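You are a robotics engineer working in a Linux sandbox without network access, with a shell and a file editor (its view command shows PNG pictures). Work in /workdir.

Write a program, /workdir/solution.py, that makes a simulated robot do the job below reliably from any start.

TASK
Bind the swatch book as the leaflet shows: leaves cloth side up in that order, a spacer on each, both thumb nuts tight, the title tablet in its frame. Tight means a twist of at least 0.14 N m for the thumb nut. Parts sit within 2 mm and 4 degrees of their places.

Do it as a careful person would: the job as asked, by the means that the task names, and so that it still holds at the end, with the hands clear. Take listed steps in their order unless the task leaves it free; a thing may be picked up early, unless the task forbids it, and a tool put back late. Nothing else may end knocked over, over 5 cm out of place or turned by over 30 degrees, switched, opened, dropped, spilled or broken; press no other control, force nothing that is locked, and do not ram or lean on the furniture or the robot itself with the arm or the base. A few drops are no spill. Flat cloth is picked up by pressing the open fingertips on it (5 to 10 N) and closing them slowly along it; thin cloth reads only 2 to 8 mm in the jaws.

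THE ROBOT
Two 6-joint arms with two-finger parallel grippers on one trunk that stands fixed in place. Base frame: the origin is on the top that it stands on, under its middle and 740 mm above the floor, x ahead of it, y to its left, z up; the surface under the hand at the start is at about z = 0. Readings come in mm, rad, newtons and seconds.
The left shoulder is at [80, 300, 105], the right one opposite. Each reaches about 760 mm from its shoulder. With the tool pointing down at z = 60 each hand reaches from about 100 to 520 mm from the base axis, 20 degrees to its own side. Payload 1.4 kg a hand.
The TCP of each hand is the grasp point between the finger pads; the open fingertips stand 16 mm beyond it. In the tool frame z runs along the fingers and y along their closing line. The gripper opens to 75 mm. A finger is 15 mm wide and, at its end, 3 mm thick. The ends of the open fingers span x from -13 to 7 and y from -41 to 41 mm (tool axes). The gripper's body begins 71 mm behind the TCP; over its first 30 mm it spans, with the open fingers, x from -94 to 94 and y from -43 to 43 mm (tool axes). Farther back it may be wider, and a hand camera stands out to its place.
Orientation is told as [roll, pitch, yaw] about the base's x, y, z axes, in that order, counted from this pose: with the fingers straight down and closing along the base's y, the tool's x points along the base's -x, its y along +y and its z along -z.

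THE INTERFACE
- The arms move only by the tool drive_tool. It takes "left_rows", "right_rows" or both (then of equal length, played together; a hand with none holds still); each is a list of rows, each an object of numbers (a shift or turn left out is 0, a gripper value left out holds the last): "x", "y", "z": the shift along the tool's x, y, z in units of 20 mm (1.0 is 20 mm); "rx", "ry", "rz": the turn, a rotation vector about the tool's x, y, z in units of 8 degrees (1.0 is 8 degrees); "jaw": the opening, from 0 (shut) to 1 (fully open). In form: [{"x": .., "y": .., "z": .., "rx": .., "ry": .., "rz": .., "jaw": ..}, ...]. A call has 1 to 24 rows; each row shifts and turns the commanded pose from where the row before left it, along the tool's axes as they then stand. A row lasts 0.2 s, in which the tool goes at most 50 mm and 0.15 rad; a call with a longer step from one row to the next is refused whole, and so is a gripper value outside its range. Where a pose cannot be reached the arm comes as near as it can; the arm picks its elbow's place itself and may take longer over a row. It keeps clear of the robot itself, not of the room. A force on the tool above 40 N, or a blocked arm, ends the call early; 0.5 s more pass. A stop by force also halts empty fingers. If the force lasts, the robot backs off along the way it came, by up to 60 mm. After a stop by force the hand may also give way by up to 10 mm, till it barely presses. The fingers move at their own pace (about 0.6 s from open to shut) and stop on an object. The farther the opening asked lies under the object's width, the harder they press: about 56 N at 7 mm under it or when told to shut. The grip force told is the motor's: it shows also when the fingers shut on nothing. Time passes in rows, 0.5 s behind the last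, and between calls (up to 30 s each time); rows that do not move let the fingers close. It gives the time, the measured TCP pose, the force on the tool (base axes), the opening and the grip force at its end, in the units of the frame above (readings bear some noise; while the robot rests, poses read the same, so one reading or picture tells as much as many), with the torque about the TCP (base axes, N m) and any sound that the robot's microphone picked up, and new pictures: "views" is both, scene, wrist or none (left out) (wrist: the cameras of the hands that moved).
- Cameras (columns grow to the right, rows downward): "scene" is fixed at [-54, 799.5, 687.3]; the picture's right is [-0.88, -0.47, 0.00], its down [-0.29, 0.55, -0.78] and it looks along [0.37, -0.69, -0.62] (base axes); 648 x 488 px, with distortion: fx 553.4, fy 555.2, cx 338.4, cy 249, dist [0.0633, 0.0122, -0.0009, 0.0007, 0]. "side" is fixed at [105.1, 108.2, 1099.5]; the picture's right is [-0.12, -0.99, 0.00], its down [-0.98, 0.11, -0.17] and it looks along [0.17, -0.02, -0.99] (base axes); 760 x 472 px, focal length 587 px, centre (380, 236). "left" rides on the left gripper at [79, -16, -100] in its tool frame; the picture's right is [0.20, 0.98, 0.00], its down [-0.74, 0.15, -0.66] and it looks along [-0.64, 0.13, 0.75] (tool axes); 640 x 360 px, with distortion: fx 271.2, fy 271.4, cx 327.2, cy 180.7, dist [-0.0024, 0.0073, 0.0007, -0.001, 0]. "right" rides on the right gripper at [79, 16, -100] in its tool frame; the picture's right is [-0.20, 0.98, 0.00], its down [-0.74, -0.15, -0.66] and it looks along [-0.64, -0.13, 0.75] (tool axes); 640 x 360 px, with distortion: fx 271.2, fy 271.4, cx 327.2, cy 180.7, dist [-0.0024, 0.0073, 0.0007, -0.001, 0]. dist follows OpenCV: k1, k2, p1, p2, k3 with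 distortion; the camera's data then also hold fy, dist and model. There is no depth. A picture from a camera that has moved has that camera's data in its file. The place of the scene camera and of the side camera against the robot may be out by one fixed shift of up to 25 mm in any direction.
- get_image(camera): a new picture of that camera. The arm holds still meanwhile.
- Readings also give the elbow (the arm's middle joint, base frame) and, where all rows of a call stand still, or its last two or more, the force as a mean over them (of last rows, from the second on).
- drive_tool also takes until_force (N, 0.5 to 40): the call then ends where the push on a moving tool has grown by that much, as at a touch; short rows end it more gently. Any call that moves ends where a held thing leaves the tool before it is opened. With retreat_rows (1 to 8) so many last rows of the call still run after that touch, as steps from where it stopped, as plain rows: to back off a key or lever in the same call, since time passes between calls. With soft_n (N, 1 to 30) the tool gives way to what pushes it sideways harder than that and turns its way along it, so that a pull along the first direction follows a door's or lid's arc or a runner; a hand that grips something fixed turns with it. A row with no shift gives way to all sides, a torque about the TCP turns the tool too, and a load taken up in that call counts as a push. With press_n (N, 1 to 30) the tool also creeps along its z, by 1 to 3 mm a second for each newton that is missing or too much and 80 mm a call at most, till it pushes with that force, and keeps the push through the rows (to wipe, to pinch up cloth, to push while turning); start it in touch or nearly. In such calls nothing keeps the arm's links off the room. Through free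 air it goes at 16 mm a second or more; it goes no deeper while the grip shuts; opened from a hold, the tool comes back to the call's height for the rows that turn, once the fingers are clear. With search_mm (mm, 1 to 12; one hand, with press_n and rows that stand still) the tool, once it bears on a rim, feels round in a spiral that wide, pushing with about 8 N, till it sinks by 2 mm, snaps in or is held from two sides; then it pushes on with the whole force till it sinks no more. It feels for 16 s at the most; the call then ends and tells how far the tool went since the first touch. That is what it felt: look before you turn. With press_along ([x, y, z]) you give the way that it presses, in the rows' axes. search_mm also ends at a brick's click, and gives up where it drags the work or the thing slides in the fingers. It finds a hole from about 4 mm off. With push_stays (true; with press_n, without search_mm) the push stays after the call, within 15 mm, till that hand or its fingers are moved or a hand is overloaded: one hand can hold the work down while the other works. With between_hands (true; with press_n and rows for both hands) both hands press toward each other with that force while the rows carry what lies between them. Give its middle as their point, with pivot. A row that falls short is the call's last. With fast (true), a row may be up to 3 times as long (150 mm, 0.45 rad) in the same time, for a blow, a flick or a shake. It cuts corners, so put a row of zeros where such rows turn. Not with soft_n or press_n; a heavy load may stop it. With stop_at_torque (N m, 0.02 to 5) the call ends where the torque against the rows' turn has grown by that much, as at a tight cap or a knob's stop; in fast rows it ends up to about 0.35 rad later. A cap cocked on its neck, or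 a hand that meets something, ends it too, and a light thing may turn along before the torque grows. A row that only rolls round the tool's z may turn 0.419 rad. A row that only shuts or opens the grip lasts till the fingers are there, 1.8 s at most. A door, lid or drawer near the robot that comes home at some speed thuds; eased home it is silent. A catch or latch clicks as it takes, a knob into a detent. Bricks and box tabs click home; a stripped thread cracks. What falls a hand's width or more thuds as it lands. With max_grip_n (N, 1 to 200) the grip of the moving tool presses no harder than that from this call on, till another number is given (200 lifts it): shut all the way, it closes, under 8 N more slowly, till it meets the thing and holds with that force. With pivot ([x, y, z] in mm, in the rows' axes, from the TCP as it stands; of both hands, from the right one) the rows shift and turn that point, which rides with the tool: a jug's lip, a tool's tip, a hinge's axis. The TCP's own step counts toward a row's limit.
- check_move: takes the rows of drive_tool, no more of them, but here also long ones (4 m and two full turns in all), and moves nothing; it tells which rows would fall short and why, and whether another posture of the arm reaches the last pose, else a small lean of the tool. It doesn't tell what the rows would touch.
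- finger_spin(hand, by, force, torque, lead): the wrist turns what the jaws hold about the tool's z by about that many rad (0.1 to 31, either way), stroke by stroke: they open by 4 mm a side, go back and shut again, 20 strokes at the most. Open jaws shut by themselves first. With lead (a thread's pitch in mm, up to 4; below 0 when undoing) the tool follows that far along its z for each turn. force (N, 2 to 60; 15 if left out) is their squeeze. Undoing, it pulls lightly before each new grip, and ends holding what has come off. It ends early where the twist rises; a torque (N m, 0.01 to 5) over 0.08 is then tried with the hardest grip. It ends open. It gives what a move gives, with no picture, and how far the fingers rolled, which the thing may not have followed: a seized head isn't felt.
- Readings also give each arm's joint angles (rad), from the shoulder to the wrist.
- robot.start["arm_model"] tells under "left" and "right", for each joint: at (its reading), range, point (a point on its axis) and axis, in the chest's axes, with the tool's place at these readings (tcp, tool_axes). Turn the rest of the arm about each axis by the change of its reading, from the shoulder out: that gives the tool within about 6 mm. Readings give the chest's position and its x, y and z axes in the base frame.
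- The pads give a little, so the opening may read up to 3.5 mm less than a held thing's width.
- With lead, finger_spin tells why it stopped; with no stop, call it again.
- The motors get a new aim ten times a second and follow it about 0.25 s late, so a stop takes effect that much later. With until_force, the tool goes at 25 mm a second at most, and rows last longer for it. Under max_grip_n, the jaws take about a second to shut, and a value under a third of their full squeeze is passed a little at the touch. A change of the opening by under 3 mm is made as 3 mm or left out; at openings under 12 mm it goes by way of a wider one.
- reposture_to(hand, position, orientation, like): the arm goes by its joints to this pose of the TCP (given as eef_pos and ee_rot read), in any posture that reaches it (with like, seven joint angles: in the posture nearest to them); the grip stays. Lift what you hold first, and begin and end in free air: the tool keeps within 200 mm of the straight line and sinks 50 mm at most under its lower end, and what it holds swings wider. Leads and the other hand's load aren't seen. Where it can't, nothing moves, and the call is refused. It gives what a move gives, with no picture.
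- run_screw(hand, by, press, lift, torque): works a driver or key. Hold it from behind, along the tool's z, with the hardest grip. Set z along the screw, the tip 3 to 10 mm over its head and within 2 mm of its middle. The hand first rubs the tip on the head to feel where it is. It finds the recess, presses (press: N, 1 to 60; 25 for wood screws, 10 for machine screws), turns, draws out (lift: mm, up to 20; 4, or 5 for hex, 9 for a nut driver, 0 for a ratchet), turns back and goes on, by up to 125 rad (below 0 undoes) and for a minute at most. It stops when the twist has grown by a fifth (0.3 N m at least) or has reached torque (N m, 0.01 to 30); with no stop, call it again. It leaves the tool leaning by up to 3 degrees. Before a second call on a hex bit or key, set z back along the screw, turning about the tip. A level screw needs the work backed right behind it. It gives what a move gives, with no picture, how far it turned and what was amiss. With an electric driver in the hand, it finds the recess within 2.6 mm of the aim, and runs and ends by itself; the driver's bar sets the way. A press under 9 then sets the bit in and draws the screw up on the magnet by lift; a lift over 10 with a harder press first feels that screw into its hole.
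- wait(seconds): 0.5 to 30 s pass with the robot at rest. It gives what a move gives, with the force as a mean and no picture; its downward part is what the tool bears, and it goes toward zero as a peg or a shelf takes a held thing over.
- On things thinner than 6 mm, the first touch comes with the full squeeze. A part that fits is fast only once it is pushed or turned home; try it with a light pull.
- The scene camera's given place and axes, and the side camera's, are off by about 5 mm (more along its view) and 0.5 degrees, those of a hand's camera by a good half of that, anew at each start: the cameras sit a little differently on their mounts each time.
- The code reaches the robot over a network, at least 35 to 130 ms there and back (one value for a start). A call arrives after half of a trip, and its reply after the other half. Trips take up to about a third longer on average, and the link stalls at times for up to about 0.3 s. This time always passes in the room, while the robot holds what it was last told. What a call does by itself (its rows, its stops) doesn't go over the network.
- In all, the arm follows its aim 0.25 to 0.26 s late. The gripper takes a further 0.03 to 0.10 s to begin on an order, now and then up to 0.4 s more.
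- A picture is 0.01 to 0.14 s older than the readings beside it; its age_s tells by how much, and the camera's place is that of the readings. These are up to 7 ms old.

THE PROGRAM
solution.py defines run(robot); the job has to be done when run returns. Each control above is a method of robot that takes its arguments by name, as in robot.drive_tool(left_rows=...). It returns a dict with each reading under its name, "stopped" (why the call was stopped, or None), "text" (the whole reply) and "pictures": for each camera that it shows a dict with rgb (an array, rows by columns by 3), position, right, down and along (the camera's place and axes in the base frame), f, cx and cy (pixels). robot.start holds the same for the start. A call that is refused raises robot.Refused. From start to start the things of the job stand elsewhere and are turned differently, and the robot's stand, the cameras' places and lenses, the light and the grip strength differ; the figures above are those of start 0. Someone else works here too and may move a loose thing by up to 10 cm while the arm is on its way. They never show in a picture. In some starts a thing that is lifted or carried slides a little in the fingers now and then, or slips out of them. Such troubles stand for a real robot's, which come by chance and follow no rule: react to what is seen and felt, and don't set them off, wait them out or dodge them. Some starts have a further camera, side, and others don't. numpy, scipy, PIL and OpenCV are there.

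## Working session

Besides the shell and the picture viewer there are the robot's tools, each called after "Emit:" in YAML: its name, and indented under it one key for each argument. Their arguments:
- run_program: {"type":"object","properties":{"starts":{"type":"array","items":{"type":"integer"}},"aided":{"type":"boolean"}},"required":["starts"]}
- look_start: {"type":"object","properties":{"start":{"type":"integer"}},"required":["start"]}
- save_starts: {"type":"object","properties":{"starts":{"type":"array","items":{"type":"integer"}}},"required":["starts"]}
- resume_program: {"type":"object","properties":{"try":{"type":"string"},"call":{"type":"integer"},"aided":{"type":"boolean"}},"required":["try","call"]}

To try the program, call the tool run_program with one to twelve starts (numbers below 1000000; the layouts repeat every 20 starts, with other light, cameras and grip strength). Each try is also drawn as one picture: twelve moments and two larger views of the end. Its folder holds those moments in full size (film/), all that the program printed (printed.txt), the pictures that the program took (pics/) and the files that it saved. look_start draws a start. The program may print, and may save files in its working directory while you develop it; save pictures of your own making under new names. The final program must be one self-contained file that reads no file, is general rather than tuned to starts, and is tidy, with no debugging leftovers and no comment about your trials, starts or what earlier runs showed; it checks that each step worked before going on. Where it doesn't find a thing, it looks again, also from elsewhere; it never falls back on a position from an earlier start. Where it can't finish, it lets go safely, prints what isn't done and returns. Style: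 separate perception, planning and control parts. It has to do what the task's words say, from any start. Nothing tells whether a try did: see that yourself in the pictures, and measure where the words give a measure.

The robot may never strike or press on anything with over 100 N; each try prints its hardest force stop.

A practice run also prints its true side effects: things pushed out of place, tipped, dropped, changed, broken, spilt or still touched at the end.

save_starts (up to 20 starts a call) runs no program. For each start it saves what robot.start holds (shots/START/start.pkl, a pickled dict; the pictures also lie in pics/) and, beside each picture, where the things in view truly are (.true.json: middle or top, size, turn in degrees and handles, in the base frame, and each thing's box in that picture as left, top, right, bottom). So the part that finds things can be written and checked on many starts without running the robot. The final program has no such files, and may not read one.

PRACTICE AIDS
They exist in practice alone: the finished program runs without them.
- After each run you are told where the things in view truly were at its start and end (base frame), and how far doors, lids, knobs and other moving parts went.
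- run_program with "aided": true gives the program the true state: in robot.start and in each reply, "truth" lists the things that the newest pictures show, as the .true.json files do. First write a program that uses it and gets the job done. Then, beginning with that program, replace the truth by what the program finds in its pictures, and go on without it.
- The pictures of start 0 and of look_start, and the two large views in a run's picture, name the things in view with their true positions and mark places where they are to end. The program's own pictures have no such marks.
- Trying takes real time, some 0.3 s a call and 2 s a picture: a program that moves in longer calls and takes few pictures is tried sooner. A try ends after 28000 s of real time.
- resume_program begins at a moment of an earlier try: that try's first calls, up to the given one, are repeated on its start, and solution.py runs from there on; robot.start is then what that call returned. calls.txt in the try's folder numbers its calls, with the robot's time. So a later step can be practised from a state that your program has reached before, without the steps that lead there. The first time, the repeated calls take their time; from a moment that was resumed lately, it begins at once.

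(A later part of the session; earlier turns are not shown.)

Emit:
run_program:
  starts: [534,600,601,602,603,604,605,606,607,608,609,610]

```text
start 534: the program ran to its end; ended at 1565 s after 1045 calls; force stops 0; side effects: none; picture: runs/051_start534/film.png
truly, at the start (base frame, mm): red swatch leaf middle [410.0, -315.0, 17.0], turned 0.0 degrees; card spacer middle [255.0, 370.0, 16.0], turned -90.0 degrees; yellow swatch leaf middle [410.0, 205.0, 17.0], turned 0.0 degrees; card spacer middle [255.0, 260.0, 16.0], turned -90.0 degrees; green swatch leaf middle [410.0, -405.0, 17.0], turned 0.0 degrees; card spacer middle [255.0, 150.0, 16.0], turned -90.0 degrees; blue swatch leaf middle [410.0, 385.0, 17.0], turned 0.0 degrees; card spacer middle [255.0, -280.0, 16.0], turned -90.0 degrees; purple swatch leaf middle [410.0, 295.0, 17.0], turned 0.0 degrees; card spacer middle [255.0, -390.0, 16.0], turned -90.0 degrees; front cover middle [412.0, -225.0, 18.0], turned 0.0 degrees; title tablet middle [455.0, 70.0, 17.0], turned -90.0 degrees; thumb nut middle [317.0, 135.0, 13.0], turned 92.0 degrees; thumb nut middle [505.0, 96.0, 13.0], turned 127.0 degrees; binding board middle [370.0, -10.0, 7.0], turned -90.0 degrees; back cover middle [330.0, -12.0, 28.0], turned -90.0 degrees
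truly, at the end (base frame, mm): red swatch leaf middle [333.0, -11.0, 13.0], turned -90.0 degrees; card spacer middle [333.0, 46.0, 19.0], turned -90.0 degrees; yellow swatch leaf middle [333.0, -11.0, 18.0], turned -90.0 degrees; card spacer middle [333.0, 46.0, 14.0], turned -90.0 degrees; green swatch leaf middle [333.0, -11.0, 24.0], turned -90.0 degrees; card spacer middle [333.0, 46.0, 25.0], turned -90.0 degrees; blue swatch leaf middle [333.0, -11.0, 29.0], turned -90.0 degrees; card spacer middle [333.0, 47.0, 30.0], turned -90.0 degrees; purple swatch leaf middle [333.0, -11.0, 35.0], turned -89.0 degrees; card spacer middle [332.0, 47.0, 36.0], turned -90.0 degrees; front cover middle [333.0, -12.0, 41.0], turned -89.0 degrees; title tablet middle [334.0, -54.0, 44.0], turned -89.0 degrees; thumb nut middle [332.0, 70.0, 49.0], turned 22.0 degrees; thumb nut middle [333.0, 22.0, 49.0], turned -31.0 degrees; back cover middle [333.0, -13.0, 28.0], turned -90.0 degrees; binding board middle [372.0, -10.0, 7.0], turned -90.0 degrees
The leaflet's order is red, yellow, green, blue, purple.
Trying again: the front cover hangs on the posts.
Trying again: the front cover slipped out of the fingers.
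Trying again: the front cover hangs on the posts.
A thumb nut is tight at 0.22 N m.
A thumb nut is tight at 0.21 N m.
The book is bound.

start 600: the program ran to its end; ended at 1484 s after 1045 calls; force stops 0; side effects: none; picture: runs/051_start600/film.png
truly, at the start (base frame, mm): red swatch leaf middle [410.0, -215.0, 17.0], turned 0.0 degrees; card spacer middle [255.0, 470.0, 16.0], turned -90.0 degrees; yellow swatch leaf middle [410.0, 305.0, 17.0], turned 0.0 degrees; card spacer middle [255.0, 360.0, 16.0], turned -90.0 degrees; green swatch leaf middle [410.0, -305.0, 17.0], turned 0.0 degrees; card spacer middle [255.0, 250.0, 16.0], turned -90.0 degrees; blue swatch leaf middle [410.0, 485.0, 17.0], turned 0.0 degrees; card spacer middle [255.0, -180.0, 16.0], turned -90.0 degrees; purple swatch leaf middle [410.0, 395.0, 17.0], turned 0.0 degrees; card spacer middle [255.0, -290.0, 16.0], turned -90.0 degrees; front cover middle [412.0, -125.0, 18.0], turned 0.0 degrees; title tablet middle [455.0, 170.0, 17.0], turned -90.0 degrees; thumb nut middle [472.0, 90.0, 13.0], turned 7.0 degrees; thumb nut middle [391.0, 118.0, 13.0], turned 172.0 degrees; binding board middle [370.0, 90.0, 7.0], turned -90.0 degrees; back cover middle [330.0, 88.0, 28.0], turned -90.0 degrees
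truly, at the end (base frame, mm): red swatch leaf middle [330.0, 96.0, 15.0], turned -91.0 degrees; card spacer middle [331.0, 152.0, 28.0], turned -91.0 degrees; yellow swatch leaf middle [330.0, 96.0, 20.0], turned -90.0 degrees; card spacer middle [330.0, 152.0, 22.0], turned -91.0 degrees; green swatch leaf middle [330.0, 95.0, 25.0], turned -91.0 degrees; card spacer middle [330.0, 153.0, 17.0], turned -91.0 degrees; blue swatch leaf middle [330.0, 95.0, 31.0], turned -91.0 degrees; card spacer middle [331.0, 152.0, 33.0], turned -91.0 degrees; purple swatch leaf middle [329.0, 96.0, 36.0], turned -91.0 degrees; card spacer middle [330.0, 153.0, 39.0], turned -91.0 degrees; front cover middle [330.0, 94.0, 43.0], turned -90.0 degrees; title tablet middle [330.0, 52.0, 45.0], turned -90.0 degrees; thumb nut middle [330.0, 128.0, 52.0], turned -151.0 degrees; thumb nut middle [330.0, 176.0, 53.0], turned 21.0 degrees; back cover middle [330.0, 94.0, 30.0], turned -90.0 degrees; binding board middle [370.0, 90.0, 7.0], turned -90.0 degrees
The leaflet's order is red, yellow, green, blue, purple.
Trying again: the nut has tipped in the fingers.
A thumb nut is tight at 0.20 N m.
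A thumb nut is tight at 0.20 N m.
The book is bound.

start 601: the program ran to its end; ended at 1338 s after 915 calls; force stops 0; side effects: none; picture: runs/051_start601/film.png
truly, at the start (base frame, mm): red swatch leaf middle [410.0, -315.0, 17.0], turned 0.0 degrees; card spacer middle [255.0, 370.0, 16.0], turned -90.0 degrees; yellow swatch leaf middle [410.0, 205.0, 17.0], turned 0.0 degrees; card spacer middle [255.0, 260.0, 16.0], turned -90.0 degrees; green swatch leaf middle [410.0, -405.0, 17.0], turned 0.0 degrees; card spacer middle [255.0, 150.0, 16.0], turned -90.0 degrees; blue swatch leaf middle [410.0, 385.0, 17.0], turned 0.0 degrees; card spacer middle [255.0, -280.0, 16.0], turned -90.0 degrees; purple swatch leaf middle [410.0, 295.0, 17.0], turned 0.0 degrees; card spacer middle [255.0, -390.0, 16.0], turned -90.0 degrees; front cover middle [412.0, -225.0, 18.0], turned 0.0 degrees; title tablet middle [455.0, 70.0, 17.0], turned -90.0 degrees; thumb nut middle [405.0, 113.0, 13.0], turned 116.0 degrees; thumb nut middle [220.0, -100.0, 13.0], turned -71.0 degrees; binding board middle [370.0, -10.0, 7.0], turned -90.0 degrees; back cover middle [330.0, -12.0, 28.0], turned -90.0 degrees
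truly, at the end (base frame, mm): red swatch leaf middle [331.0, -9.0, 13.0], turned -90.0 degrees; card spacer middle [330.0, 48.0, 19.0], turned -90.0 degrees; yellow swatch leaf middle [330.0, -9.0, 18.0], turned -90.0 degrees; card spacer middle [331.0, 48.0, 14.0], turned -90.0 degrees; green swatch leaf middle [330.0, -9.0, 24.0], turned -90.0 degrees; card spacer middle [330.0, 48.0, 25.0], turned -90.0 degrees; blue swatch leaf middle [330.0, -9.0, 29.0], turned -90.0 degrees; card spacer middle [330.0, 48.0, 30.0], turned -90.0 degrees; purple swatch leaf middle [330.0, -9.0, 35.0], turned -90.0 degrees; front cover middle [330.0, -11.0, 41.0], turned -90.0 degrees; title tablet middle [329.0, -53.0, 44.0], turned -90.0 degrees; thumb nut middle [330.0, 71.0, 49.0], turned 44.0 degrees; thumb nut middle [330.0, 23.0, 49.0], turned -148.0 degrees; back cover middle [330.0, -12.0, 28.0], turned -90.0 degrees; binding board middle [370.0, -10.0, 7.0], turned -90.0 degrees
The leaflet's order is red, yellow, green, blue, purple.
A thumb nut is tight at 0.19 N m.
A thumb nut is tight at 0.20 N m.
The book is bound.

start 602: the program ran to its end; ended at 1207 s after 845 calls; force stops 0; side effects: none; picture: runs/051_start602/film.png
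truly, at the start (base frame, mm): red swatch leaf middle [410.0, -215.0, 17.0], turned 0.0 degrees; card spacer middle [255.0, 470.0, 16.0], turned -90.0 degrees; yellow swatch leaf middle [410.0, 305.0, 17.0], turned 0.0 degrees; card spacer middle [255.0, 360.0, 16.0], turned -90.0 degrees; green swatch leaf middle [410.0, -305.0, 17.0], turned 0.0 degrees; card spacer middle [255.0, 250.0, 16.0], turned -90.0 degrees; blue swatch leaf middle [410.0, 485.0, 17.0], turned 0.0 degrees; card spacer middle [255.0, -180.0, 16.0], turned -90.0 degrees; purple swatch leaf middle [410.0, 395.0, 17.0], turned 0.0 degrees; card spacer middle [255.0, -290.0, 16.0], turned -90.0 degrees; front cover middle [412.0, -125.0, 18.0], turned 0.0 degrees; title tablet middle [455.0, 170.0, 17.0], turned -90.0 degrees; thumb nut middle [272.0, 45.0, 13.0], turned 175.0 degrees; thumb nut middle [239.0, -64.0, 13.0], turned -173.0 degrees; binding board middle [370.0, 90.0, 7.0], turned -90.0 degrees; back cover middle [330.0, 88.0, 28.0], turned -90.0 degrees
truly, at the end (base frame, mm): red swatch leaf middle [330.0, 91.0, 13.0], turned -90.0 degrees; card spacer middle [331.0, 148.0, 25.0], turned -91.0 degrees; yellow swatch leaf middle [330.0, 91.0, 18.0], turned -91.0 degrees; card spacer middle [330.0, 148.0, 19.0], turned -91.0 degrees; green swatch leaf middle [330.0, 91.0, 24.0], turned -91.0 degrees; card spacer middle [330.0, 148.0, 14.0], turned -90.0 degrees; blue swatch leaf middle [330.0, 91.0, 29.0], turned -90.0 degrees; card spacer middle [330.0, 148.0, 30.0], turned -90.0 degrees; purple swatch leaf middle [331.0, 91.0, 35.0], turned -90.0 degrees; card spacer middle [330.0, 148.0, 36.0], turned -90.0 degrees; front cover middle [330.0, 89.0, 41.0], turned -90.0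 degrees; title tablet middle [330.0, 47.0, 44.0], turned -90.0 degrees; thumb nut middle [331.0, 171.0, 49.0], turned -109.0 degrees; thumb nut middle [331.0, 123.0, 49.0], turned 119.0 degrees; back cover middle [331.0, 88.0, 28.0], turned -90.0 degrees; binding board middle [370.0, 90.0, 7.0], turned -90.0 degrees
The leaflet's order is red, yellow, green, blue, purple.
A thumb nut is tight at 0.20 N m.
A thumb nut is tight at 0.20 N m.
The book is bound.

start 603: the program ran to its end; ended at 1438 s after 959 calls; force stops 0; side effects: none; picture: runs/051_start603/film.png
truly, at the start (base frame, mm): red swatch leaf middle [410.0, -265.0, 17.0], turned 0.0 degrees; card spacer middle [255.0, 420.0, 16.0], turned -90.0 degrees; yellow swatch leaf middle [410.0, 255.0, 17.0], turned 0.0 degrees; card spacer middle [255.0, 310.0, 16.0], turned -90.0 degrees; green swatch leaf middle [410.0, -355.0, 17.0], turned 0.0 degrees; card spacer middle [255.0, 200.0, 16.0], turned -90.0 degrees; blue swatch leaf middle [410.0, 435.0, 17.0], turned 0.0 degrees; card spacer middle [255.0, -230.0, 16.0], turned -90.0 degrees; purple swatch leaf middle [410.0, 345.0, 17.0], turned 0.0 degrees; card spacer middle [255.0, -340.0, 16.0], turned -90.0 degrees; front cover middle [412.0, -175.0, 18.0], turned 0.0 degrees; title tablet middle [455.0, 120.0, 17.0], turned -90.0 degrees; thumb nut middle [467.0, 192.0, 13.0], turned -56.0 degrees; thumb nut middle [562.0, -287.0, 7.0], turned -133.0 degrees; binding board middle [370.0, 40.0, 7.0], turned -90.0 degrees; back cover middle [330.0, 38.0, 28.0], turned -90.0 degrees
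truly, at the end (base frame, mm): red swatch leaf middle [331.0, 40.0, 13.0], turned -90.0 degrees; card spacer middle [331.0, 97.0, 25.0], turned -90.0 degrees; yellow swatch leaf middle [331.0, 40.0, 18.0], turned -90.0 degrees; card spacer middle [331.0, 97.0, 14.0], turned -90.0 degrees; green swatch leaf middle [331.0, 40.0, 24.0], turned -90.0 degrees; card spacer middle [331.0, 97.0, 19.0], turned -90.0 degrees; blue swatch leaf middle [331.0, 40.0, 29.0], turned -90.0 degrees; card spacer middle [331.0, 97.0, 30.0], turned -90.0 degrees; card spacer middle [331.0, 97.0, 36.0], turned -90.0 degrees; front cover middle [331.0, 38.0, 41.0], turned -90.0 degrees; title tablet middle [331.0, -4.0, 44.0], turned -90.0 degrees; thumb nut middle [331.0, 121.0, 49.0], turned -162.0 degrees; thumb nut middle [331.0, 73.0, 49.0], turned -141.0 degrees; back cover middle [331.0, 38.0, 28.0], turned -90.0 degrees; binding board middle [370.0, 40.0, 7.0], turned -90.0 degrees
The leaflet's order is red, yellow, green, blue, purple.
A thumb nut is tight at 0.20 N m.
Trying again: the nut slipped out of the fingers.
Trying again: the nut slipped out of the fingers.
A thumb nut is tight at 0.20 N m.
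The book is bound.

start 604: the program ran to its end; ended at 1359 s after 896 calls; force stops 0; side effects: none; picture: runs/051_start604/film.png
truly, at the start (base frame, mm): red swatch leaf middle [410.0, -265.0, 17.0], turned 0.0 degrees; card spacer middle [255.0, 420.0, 16.0], turned -90.0 degrees; yellow swatch leaf middle [410.0, 255.0, 17.0], turned 0.0 degrees; card spacer middle [255.0, 310.0, 16.0], turned -90.0 degrees; green swatch leaf middle [410.0, -355.0, 17.0], turned 0.0 degrees; card spacer middle [255.0, 200.0, 16.0], turned -90.0 degrees; blue swatch leaf middle [410.0, 435.0, 17.0], turned 0.0 degrees; card spacer middle [255.0, -230.0, 16.0], turned -90.0 degrees; purple swatch leaf middle [410.0, 345.0, 17.0], turned 0.0 degrees; card spacer middle [255.0, -340.0, 16.0], turned -90.0 degrees; front cover middle [412.0, -175.0, 18.0], turned 0.0 degrees; title tablet middle [455.0, 120.0, 17.0], turned -90.0 degrees; thumb nut middle [381.0, -97.0, 13.0], turned -107.0 degrees; thumb nut middle [258.0, 68.0, 13.0], turned -144.0 degrees; binding board middle [370.0, 40.0, 7.0], turned -90.0 degrees; back cover middle [330.0, 38.0, 28.0], turned -90.0 degrees
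truly, at the end (base frame, mm): red swatch leaf middle [331.0, 41.0, 13.0], turned -90.0 degrees; card spacer middle [331.0, 98.0, 25.0], turned -90.0 degrees; yellow swatch leaf middle [331.0, 41.0, 18.0], turned -90.0 degrees; card spacer middle [331.0, 98.0, 14.0], turned -90.0 degrees; green swatch leaf middle [331.0, 41.0, 24.0], turned -90.0 degrees; card spacer middle [331.0, 98.0, 19.0], turned -90.0 degrees; blue swatch leaf middle [331.0, 41.0, 29.0], turned -90.0 degrees; card spacer middle [331.0, 98.0, 30.0], turned -90.0 degrees; purple swatch leaf middle [331.0, 40.0, 35.0], turned -90.0 degrees; card spacer middle [331.0, 97.0, 36.0], turned -90.0 degrees; front cover middle [331.0, 38.0, 41.0], turned -90.0 degrees; title tablet middle [330.0, -4.0, 44.0], turned -90.0 degrees; thumb nut middle [330.0, 73.0, 49.0], turned 144.0 degrees; thumb nut middle [331.0, 121.0, 49.0], turned 97.0 degrees; back cover middle [330.0, 38.0, 28.0], turned -90.0 degrees; binding board middle [370.0, 40.0, 7.0], turned -90.0 degrees
The leaflet's order is red, yellow, green, blue, purple.
A thumb nut is tight at 0.21 N m.
Trying again: the nut is not where it was.
A thumb nut is tight at 0.20 N m.
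The book is bound.

start 605: the program ran to its end; ended at 1291 s after 902 calls; force stops 0; side effects: none; picture: runs/051_start605/film.png
truly, at the start (base frame, mm): red swatch leaf middle [410.0, -215.0, 17.0], turned 0.0 degrees; card spacer middle [255.0, 470.0, 16.0], turned -90.0 degrees; yellow swatch leaf middle [410.0, 305.0, 17.0], turned 0.0 degrees; card spacer middle [255.0, 360.0, 16.0], turned -90.0 degrees; green swatch leaf middle [410.0, -305.0, 17.0], turned 0.0 degrees; card spacer middle [255.0, 250.0, 16.0], turned -90.0 degrees; blue swatch leaf middle [410.0, 485.0, 17.0], turned 0.0 degrees; card spacer middle [255.0, -180.0, 16.0], turned -90.0 degrees; purple swatch leaf middle [410.0, 395.0, 17.0], turned 0.0 degrees; card spacer middle [255.0, -290.0, 16.0], turned -90.0 degrees; front cover middle [412.0, -125.0, 18.0], turned 0.0 degrees; title tablet middle [455.0, 170.0, 17.0], turned -90.0 degrees; thumb nut middle [297.0, -57.0, 13.0], turned 152.0 degrees; thumb nut middle [210.0, 134.0, 13.0], turned 125.0 degrees; binding board middle [370.0, 90.0, 7.0], turned -90.0 degrees; back cover middle [330.0, 88.0, 28.0], turned -90.0 degrees
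truly, at the end (base frame, mm): red swatch leaf middle [330.0, 91.0, 13.0], turned -91.0 degrees; card spacer middle [330.0, 148.0, 25.0], turned -90.0 degrees; yellow swatch leaf middle [329.0, 91.0, 18.0], turned -91.0 degrees; green swatch leaf middle [331.0, 91.0, 24.0], turned -90.0 degrees; card spacer middle [331.0, 148.0, 14.0], turned -90.0 degrees; blue swatch leaf middle [331.0, 91.0, 29.0], turned -90.0 degrees; card spacer middle [331.0, 148.0, 30.0], turned -90.0 degrees; purple swatch leaf middle [331.0, 91.0, 35.0], turned -90.0 degrees; card spacer middle [330.0, 148.0, 36.0], turned -90.0 degrees; front cover middle [331.0, 89.0, 41.0], turned -90.0 degrees; title tablet middle [331.0, 47.0, 44.0], turned -90.0 degrees; thumb nut middle [330.0, 124.0, 49.0], turned 53.0 degrees; thumb nut middle [331.0, 172.0, 49.0], turned 64.0 degrees; back cover middle [330.0, 89.0, 28.0], turned -90.0 degrees; binding board middle [370.0, 91.0, 7.0], turned -90.0 degrees
The leaflet's order is red, yellow, green, blue, purple.
Trying again: the front cover is not where it was.
A thumb nut is tight at 0.21 N m.
A thumb nut is tight at 0.20 N m.
The book is bound.

start 606: the program ran to its end; ended at 1250 s after 905 calls; force stops 0; side effects: none; picture: runs/051_start606/film.png
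truly, at the start (base frame, mm): red swatch leaf middle [410.0, -265.0, 17.0], turned 0.0 degrees; card spacer middle [255.0, 420.0, 16.0], turned -90.0 degrees; yellow swatch leaf middle [410.0, 255.0, 17.0], turned 0.0 degrees; card spacer middle [255.0, 310.0, 16.0], turned -90.0 degrees; green swatch leaf middle [410.0, -355.0, 17.0], turned 0.0 degrees; card spacer middle [255.0, 200.0, 16.0], turned -90.0 degrees; blue swatch leaf middle [410.0, 435.0, 17.0], turned 0.0 degrees; card spacer middle [255.0, -230.0, 16.0], turned -90.0 degrees; purple swatch leaf middle [410.0, 345.0, 17.0], turned 0.0 degrees; card spacer middle [255.0, -340.0, 16.0], turned -90.0 degrees; front cover middle [412.0, -175.0, 18.0], turned 0.0 degrees; title tablet middle [455.0, 120.0, 17.0], turned -90.0 degrees; thumb nut middle [239.0, 44.0, 13.0], turned -89.0 degrees; thumb nut middle [442.0, 58.0, 13.0], turned -163.0 degrees; binding board middle [370.0, 40.0, 7.0], turned -90.0 degrees; back cover middle [330.0, 38.0, 28.0], turned -90.0 degrees
truly, at the end (base frame, mm): red swatch leaf middle [330.0, 40.0, 13.0], turned -90.0 degrees; card spacer middle [330.0, 97.0, 25.0], turned -90.0 degrees; yellow swatch leaf middle [331.0, 41.0, 18.0], turned -90.0 degrees; card spacer middle [330.0, 97.0, 14.0], turned -90.0 degrees; green swatch leaf middle [331.0, 40.0, 24.0], turned -90.0 degrees; card spacer middle [331.0, 97.0, 19.0], turned -90.0 degrees; blue swatch leaf middle [330.0, 40.0, 29.0], turned -90.0 degrees; card spacer middle [331.0, 97.0, 30.0], turned -90.0 degrees; purple swatch leaf middle [330.0, 40.0, 35.0], turned -91.0 degrees; card spacer middle [330.0, 97.0, 36.0], turned -90.0 degrees; front cover middle [330.0, 39.0, 41.0], turned -91.0 degrees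; title tablet middle [329.0, -4.0, 44.0], turned -91.0 degrees; thumb nut middle [331.0, 121.0, 49.0], turned -152.0 degrees; thumb nut middle [330.0, 73.0, 49.0], turned 86.0 degrees; back cover middle [330.0, 38.0, 28.0], turned -90.0 degrees; binding board middle [370.0, 40.0, 7.0], turned -90.0 degrees
The leaflet's order is red, yellow, green, blue, purple.
A thumb nut is tight at 0.20 N m.
A thumb nut is tight at 0.20 N m.
The book is bound.

start 607: the program ran to its end; ended at 1260 s after 910 calls; force stops 0; side effects: none; picture: runs/051_start607/film.png
truly, at the start (base frame, mm): red swatch leaf middle [410.0, -265.0, 17.0], turned 0.0 degrees; card spacer middle [255.0, 420.0, 16.0], turned -90.0 degrees; yellow swatch leaf middle [410.0, 255.0, 17.0], turned 0.0 degrees; card spacer middle [255.0, 310.0, 16.0], turned -90.0 degrees; green swatch leaf middle [410.0, -355.0, 17.0], turned 0.0 degrees; card spacer middle [255.0, 200.0, 16.0], turned -90.0 degrees; blue swatch leaf middle [410.0, 435.0, 17.0], turned 0.0 degrees; card spacer middle [255.0, -230.0, 16.0], turned -90.0 degrees; purple swatch leaf middle [410.0, 345.0, 17.0], turned 0.0 degrees; card spacer middle [255.0, -340.0, 16.0], turned -90.0 degrees; front cover middle [412.0, -175.0, 18.0], turned 0.0 degrees; title tablet middle [455.0, 120.0, 17.0], turned -90.0 degrees; thumb nut middle [432.0, -48.0, 13.0], turned -41.0 degrees; thumb nut middle [227.0, 63.0, 13.0], turned -133.0 degrees; binding board middle [370.0, 40.0, 7.0], turned -90.0 degrees; back cover middle [330.0, 38.0, 28.0], turned -90.0 degrees
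truly, at the end (base frame, mm): red swatch leaf middle [330.0, 41.0, 13.0], turned -90.0 degrees; card spacer middle [330.0, 97.0, 25.0], turned -91.0 degrees; yellow swatch leaf middle [330.0, 40.0, 18.0], turned -91.0 degrees; card spacer middle [330.0, 97.0, 14.0], turned -91.0 degrees; green swatch leaf middle [331.0, 40.0, 24.0], turned -91.0 degrees; card spacer middle [331.0, 97.0, 19.0], turned -91.0 degrees; blue swatch leaf middle [330.0, 40.0, 29.0], turned -90.0 degrees; card spacer middle [330.0, 98.0, 30.0], turned -90.0 degrees; purple swatch leaf middle [330.0, 41.0, 35.0], turned -91.0 degrees; card spacer middle [330.0, 98.0, 36.0], turned -91.0 degrees; front cover middle [330.0, 39.0, 41.0], turned -91.0 degrees; title tablet middle [329.0, -4.0, 44.0], turned -91.0 degrees; thumb nut middle [330.0, 73.0, 49.0], turned 153.0 degrees; thumb nut middle [331.0, 121.0, 49.0], turned 168.0 degrees; back cover middle [330.0, 38.0, 28.0], turned -90.0 degrees; binding board middle [370.0, 40.0, 7.0], turned -90.0 degrees
The leaflet's order is red, yellow, green, blue, purple.
A thumb nut is tight at 0.20 N m.
A thumb nut is tight at 0.20 N m.
The book is bound.

start 608: the program ran to its end; ended at 1252 s after 845 calls; force stops 0; side effects: none; picture: runs/051_start608/film.png
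truly, at the start (base frame, mm): red swatch leaf middle [410.0, -215.0, 17.0], turned 0.0 degrees; card spacer middle [255.0, 470.0, 16.0], turned -90.0 degrees; yellow swatch leaf middle [410.0, 305.0, 17.0], turned 0.0 degrees; card spacer middle [255.0, 360.0, 16.0], turned -90.0 degrees; green swatch leaf middle [410.0, -305.0, 17.0], turned 0.0 degrees; card spacer middle [255.0, 250.0, 16.0], turned -90.0 degrees; blue swatch leaf middle [410.0, 485.0, 17.0], turned 0.0 degrees; card spacer middle [255.0, -180.0, 16.0], turned -90.0 degrees; purple swatch leaf middle [410.0, 395.0, 17.0], turned 0.0 degrees; card spacer middle [255.0, -290.0, 16.0], turned -90.0 degrees; front cover middle [412.0, -125.0, 18.0], turned 0.0 degrees; title tablet middle [455.0, 170.0, 17.0], turned -90.0 degrees; thumb nut middle [250.0, 169.0, 13.0], turned -151.0 degrees; thumb nut middle [225.0, 81.0, 13.0], turned 2.0 degrees; binding board middle [370.0, 90.0, 7.0], turned -90.0 degrees; back cover middle [330.0, 88.0, 28.0], turned -90.0 degrees
truly, at the end (base frame, mm): red swatch leaf middle [331.0, 90.0, 13.0], turned -90.0 degrees; card spacer middle [331.0, 147.0, 25.0], turned -90.0 degrees; yellow swatch leaf middle [330.0, 90.0, 18.0], turned -90.0 degrees; card spacer middle [330.0, 147.0, 19.0], turned -91.0 degrees; green swatch leaf middle [330.0, 90.0, 24.0], turned -90.0 degrees; card spacer middle [331.0, 147.0, 14.0], turned -90.0 degrees; blue swatch leaf middle [331.0, 90.0, 29.0], turned -90.0 degrees; card spacer middle [331.0, 147.0, 30.0], turned -90.0 degrees; purple swatch leaf middle [330.0, 90.0, 35.0], turned -91.0 degrees; card spacer middle [331.0, 147.0, 36.0], turned -91.0 degrees; front cover middle [330.0, 88.0, 41.0], turned -90.0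 degrees; title tablet middle [330.0, 46.0, 44.0], turned -90.0 degrees; thumb nut middle [331.0, 171.0, 49.0], turned 155.0 degrees; thumb nut middle [330.0, 123.0, 49.0], turned -53.0 degrees; back cover middle [330.0, 88.0, 28.0], turned -90.0 degrees; binding board middle [370.0, 90.0, 7.0], turned -90.0 degrees
The leaflet's order is red, yellow, green, blue, purple.
A thumb nut is tight at 0.19 N m.
Trying again: the nut is not where it was.
A thumb nut is tight at 0.20 N m.
The book is bound.

start 609: the program ran to its end; ended at 1333 s after 912 calls; force stops 0; side effects: none; picture: runs/051_start609/film.png
truly, at the start (base frame, mm): red swatch leaf middle [410.0, -265.0, 17.0], turned 0.0 degrees; card spacer middle [255.0, 420.0, 16.0], turned -90.0 degrees; yellow swatch leaf middle [410.0, 255.0, 17.0], turned 0.0 degrees; card spacer middle [255.0, 310.0, 16.0], turned -90.0 degrees; green swatch leaf middle [410.0, -355.0, 17.0], turned 0.0 degrees; card spacer middle [255.0, 200.0, 16.0], turned -90.0 degrees; blue swatch leaf middle [410.0, 435.0, 17.0], turned 0.0 degrees; card spacer middle [255.0, -230.0, 16.0], turned -90.0 degrees; purple swatch leaf middle [410.0, 345.0, 17.0], turned 0.0 degrees; card spacer middle [255.0, -340.0, 16.0], turned -90.0 degrees; front cover middle [412.0, -175.0, 18.0], turned 0.0 degrees; title tablet middle [455.0, 120.0, 17.0], turned -90.0 degrees; thumb nut middle [399.0, 41.0, 13.0], turned -128.0 degrees; thumb nut middle [408.0, -35.0, 13.0], turned 135.0 degrees; binding board middle [370.0, 40.0, 7.0], turned -90.0 degrees; back cover middle [330.0, 38.0, 28.0], turned -90.0 degrees
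truly, at the end (base frame, mm): red swatch leaf middle [331.0, 41.0, 13.0], turned -89.0 degrees; card spacer middle [330.0, 98.0, 25.0], turned -91.0 degrees; yellow swatch leaf middle [331.0, 41.0, 18.0], turned -90.0 degrees; green swatch leaf middle [330.0, 41.0, 24.0], turned -90.0 degrees; card spacer middle [330.0, 97.0, 19.0], turned -90.0 degrees; blue swatch leaf middle [330.0, 41.0, 29.0], turned -90.0 degrees; card spacer middle [331.0, 98.0, 30.0], turned -90.0 degrees; purple swatch leaf middle [330.0, 40.0, 35.0], turned -90.0 degrees; card spacer middle [330.0, 98.0, 36.0], turned -91.0 degrees; front cover middle [330.0, 39.0, 41.0], turned -90.0 degrees; title tablet middle [330.0, -3.0, 44.0], turned -90.0 degrees; thumb nut middle [331.0, 121.0, 49.0], turned 135.0 degrees; thumb nut middle [330.0, 73.0, 49.0], turned -24.0 degrees; back cover middle [330.0, 38.0, 28.0], turned -90.0 degrees; binding board middle [370.0, 40.0, 7.0], turned -90.0 degrees
The leaflet's order is red, yellow, green, blue, purple.
A thumb nut is tight at 0.20 N m.
A thumb nut is tight at 0.19 N m.
The book is bound.

start 610: the program ran to its end; ended at 1247 s after 896 calls; force stops 0; side effects: none; picture: runs/051_start610/film.png
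truly, at the start (base frame, mm): red swatch leaf middle [410.0, -265.0, 17.0], turned 0.0 degrees; card spacer middle [255.0, 420.0, 16.0], turned -90.0 degrees; yellow swatch leaf middle [410.0, 255.0, 17.0], turned 0.0 degrees; card spacer middle [255.0, 310.0, 16.0], turned -90.0 degrees; green swatch leaf middle [410.0, -355.0, 17.0], turned 0.0 degrees; card spacer middle [255.0, 200.0, 16.0], turned -90.0 degrees; blue swatch leaf middle [410.0, 435.0, 17.0], turned 0.0 degrees; card spacer middle [255.0, -230.0, 16.0], turned -90.0 degrees; purple swatch leaf middle [410.0, 345.0, 17.0], turned 0.0 degrees; card spacer middle [255.0, -340.0, 16.0], turned -90.0 degrees; front cover middle [412.0, -175.0, 18.0], turned 0.0 degrees; title tablet middle [455.0, 120.0, 17.0], turned -90.0 degrees; thumb nut middle [197.0, -131.0, 8.0], turned 89.0 degrees; thumb nut middle [360.0, 198.0, 13.0], turned -102.0 degrees; binding board middle [370.0, 40.0, 7.0], turned -90.0 degrees; back cover middle [330.0, 38.0, 28.0], turned -90.0 degrees
truly, at the end (base frame, mm): red swatch leaf middle [331.0, 40.0, 13.0], turned -91.0 degrees; card spacer middle [332.0, 98.0, 25.0], turned -90.0 degrees; yellow swatch leaf middle [331.0, 41.0, 18.0], turned -90.0 degrees; card spacer middle [332.0, 98.0, 14.0], turned -89.0 degrees; green swatch leaf middle [332.0, 41.0, 24.0], turned -90.0 degrees; card spacer middle [332.0, 98.0, 19.0], turned -90.0 degrees; blue swatch leaf middle [332.0, 41.0, 29.0], turned -90.0 degrees; card spacer middle [332.0, 98.0, 30.0], turned -90.0 degrees; purple swatch leaf middle [332.0, 40.0, 35.0], turned -90.0 degrees; card spacer middle [332.0, 97.0, 36.0], turned -90.0 degrees; front cover middle [332.0, 39.0, 41.0], turned -90.0 degrees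; title tablet middle [332.0, -4.0, 44.0], turned -90.0 degrees; thumb nut middle [332.0, 74.0, 49.0], turned -122.0 degrees; thumb nut middle [332.0, 122.0, 49.0], turned 161.0 degrees; back cover middle [331.0, 39.0, 28.0], turned -90.0 degrees; binding board middle [371.0, 40.0, 7.0], turned -90.0 degrees
The leaflet's order is red, yellow, green, blue, purple.
A thumb nut is tight at 0.20 N m.
A thumb nut is tight at 0.21 N m.
The book is bound.
```

View /workdir/runs/051_start600/film.png

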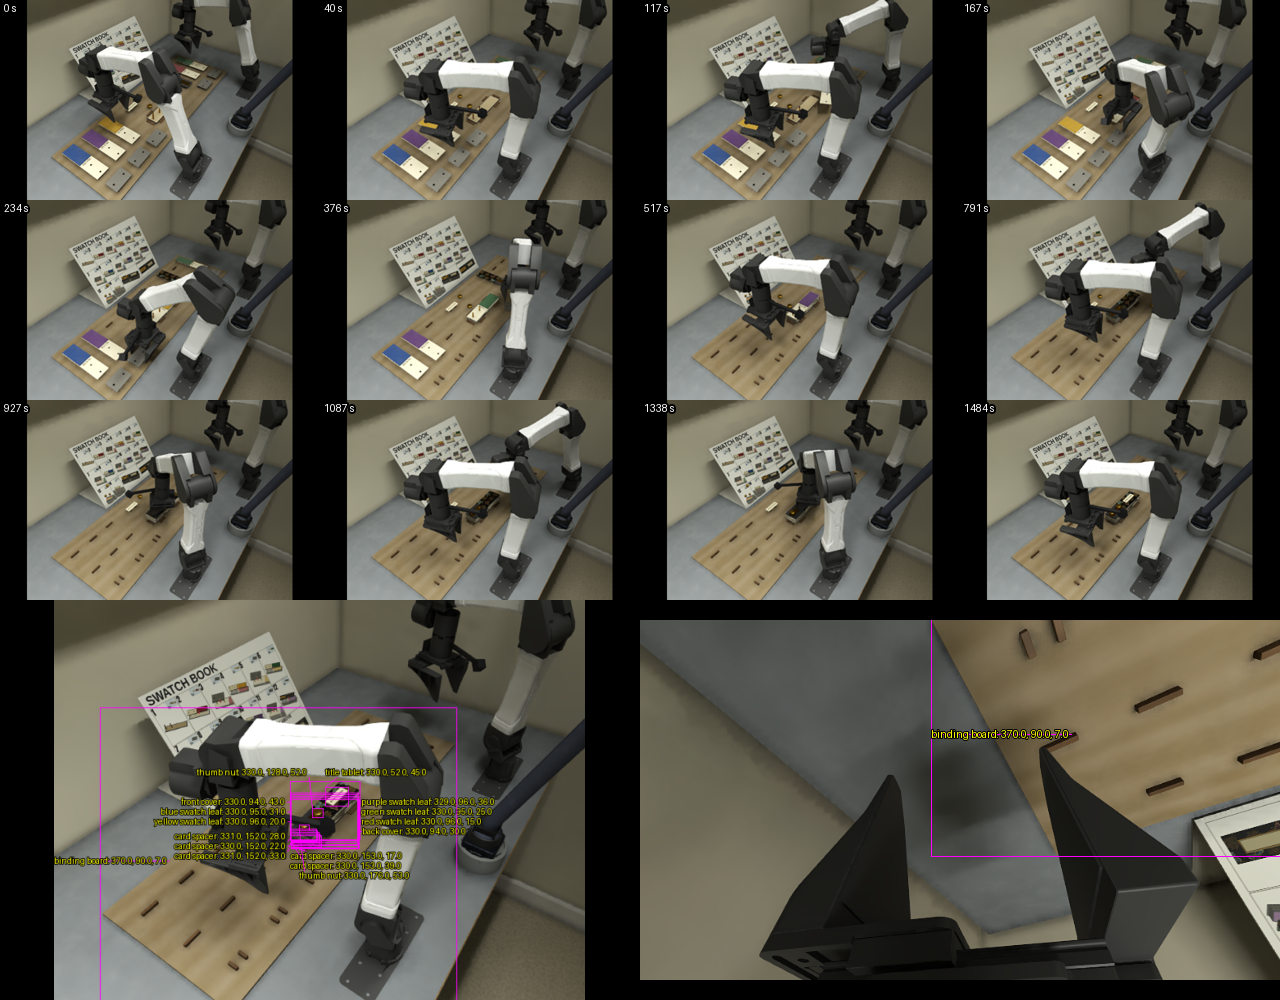

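```bash
cd /workdir && cp solution.py dev/solution_051.py && ls runs/051_start600 && ls runs/051_start600/pics | wc -l && ls runs/051_start600/film && head -5 runs/051_start600/calls.txt && grep -n -v -E "drive_tool|get_image" runs/051_start600/calls.txt | head -40; cat src/8_job.py
```

```text
calls.txt
film
film.png
pics
printed.txt
solution.py
394
00_0s.png
01_40s.png
02_117s.png
03_167s.png
04_234s.png
05_376s.png
06_517s.png
07_791s.png
08_927s.png
09_1087s.png
10_1338s.png
11_1484s.png
1 1.1 s drive_tool
2 1.1 s get_image
3 2.3 s drive_tool
4 2.5 s get_image
5 4.7 s drive_tool


# ======================================================================================================
# The job
# ======================================================================================================

CARRIES = 14  # for one part, those that fail included


class Job:
    def __init__(self, robot):
        self.arms = [Arm(robot, "left"), Arm(robot, "right")]
        self.scene = Scene()
        self.finder, self.planner = Finder(self.scene), Planner(self.scene, self.arms)
        self.handling = Handling(self.scene, self.planner, self.arms)
        self.failures = (Trouble, robot.Refused)

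    def work(self):
        try:
            self.bind(self.survey())
            print("The book is bound.")
        except Exception as failure:  # whatever it is, the hands have to come clear
            loose = [part.name for part in self.scene.parts if not part.fitted]
            print(f"Not done: {failure}. Still to be fitted: {', '.join(loose) or 'nothing'}.")
        self.finish()

    def bind(self, order):
        print(f"The leaflet's order is {', '.join(order)}.")
        handling, book, height = self.handling, self.scene.back_cover, BACK_COVER_TOP
        for name in [name for cloth in order for name in (f"{cloth} leaf", "spacer")]:
            height += self.mount(name, book, flat(z=height), handling.thread).thickness
        cover = self.mount("front cover", book, flat(z=height), handling.thread)
        for post in POSTS:
            self.mount("nut", book, flat(post, 0, height + cover.thickness), handling.screw)
        self.mount("tablet", cover, flat(FRAME_MIDDLE, 0, FRAME_FLOOR), functools.partial(handling.seat, cover=cover))

    def survey(self):
        """Finds the board with both arms, reads the leaflet and finds the parts; gives the order of the cloths."""
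        pictures = []
        for arm in self.arms:
            arm.calibrate_mount()
            for tool in self.planner.table_views(arm, FIRST_VIEWS + FURTHER_VIEWS):
                self.handling.go_to_view(arm, tool)
                if self.finder.find_book(arm):
                    break
            else:
                raise Trouble(f"the {arm.side} hand's camera does not find the back cover")
            pictures += [self.handling.view(arm, tool) for tool in self.planner.table_views(arm, FIRST_VIEWS)]
        for view in self.planner.leaflet_views():
            order = self.finder.read_leaflet(self.handling.view(*view))
            if order:
                self.search(pictures)
                return order
        raise Trouble("the leaflet can't be read")

    def search(self, pictures=()):
        """Looks for missing parts till all are found or no view is left: first where they were last seen, then
        closely where a picture hints at one, then all over the table."""
        pictures, visited = list(pictures), []
        unseen = FURTHER_VIEWS if pictures else FIRST_VIEWS + FURTHER_VIEWS
        general = [(arm, tool) for arm in self.arms for tool in self.planner.table_views(arm, unseen)]
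        for part in self.scene.parts:
            if part.gone:
                views = self.planner.close_views(part.name, part.centre * (1, 1, 0))
                near = [self.handling.view(*view) for view in views]
                self.finder.find_again(near, part)
                pictures, part.gone = pictures + near, False
        while True:
            hints = self.finder.find_parts(pictures)
            if all(part.found for part in self.scene.parts):
                return
            hints = [(name, point) for score, name, point in hints if score > (0.25 if general else 0.1)
                     and all(length(point - other) > 30 for other in visited)]
            if hints and len(visited) < 12:
                visited.append(hints[0][1])
                views = self.planner.close_views(*hints[0])
            elif general:
                views = [general.pop(0)]
            else:
                return
            pictures += [self.handling.view(*view) for view in views]

    def next_part(self, name, last):
        """The loose part of a name to go on with: the last one, or else the one nearest to the mounting arm. All that
        is missing is looked for first, so that nothing gets laid on it."""
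        def loose():
            return [part for part in self.scene.parts if part.name == name and part.found and not part.fitted]

        self.search()
        if not loose():
            self.search()
        if not loose() and name == "nut":
            cover = next(part for part in self.scene.parts if part.kind == "front cover")
            nut = next(part for part in self.scene.parts if part.kind == "nut" and not part.found)
            self.handling.grope(self.arms[0], nut, cover)
            self.search()
        if not loose():
            raise LookupError(f"no {name} is to be seen")
        return min(loose(), key=lambda part: (part is not last, length(part.centre - self.arms[0].foot)))

    def mount(self, name, base, offset, fit):
        """Brings a part of a name to its place on a base, and has it fitted there."""
        part = None
        for _ in range(CARRIES):
            try:
                for arm in self.arms:
                    self.handling.clear(arm)
                part, goal = self.next_part(name, part), base.pose @ offset
                if not self.handling.is_home(part, goal):
                    arm, grip, spot = self.planner.next_carry(part, goal)
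                    self.handling.pick(arm, part, grip)
                    if spot is not None:
                        self.handling.put_down(arm, spot)
                        continue
                    goal = self.planner.goal_for(part, goal, arm.grip, margin=0.0)
                    if goal is None:
                        raise Trouble(f"the {name} sits askew in the fingers")
                    fit(arm, goal)
                part.fitted = True
                return part
            except self.failures as failure:
                if part and part.fitted:
                    raise
                print(f"Trying again: {failure}.")
        raise Trouble(f"the {name} could not be fitted")

    def finish(self):
        for step, arm in itertools.product((self.handling.clear, self.handling.park), self.arms):
            try:
                step(arm)
            except self.failures as failure:
                print(f"The {arm.side} hand did not come clear: {failure}.")


def run(robot):
    Job(robot).work()
```

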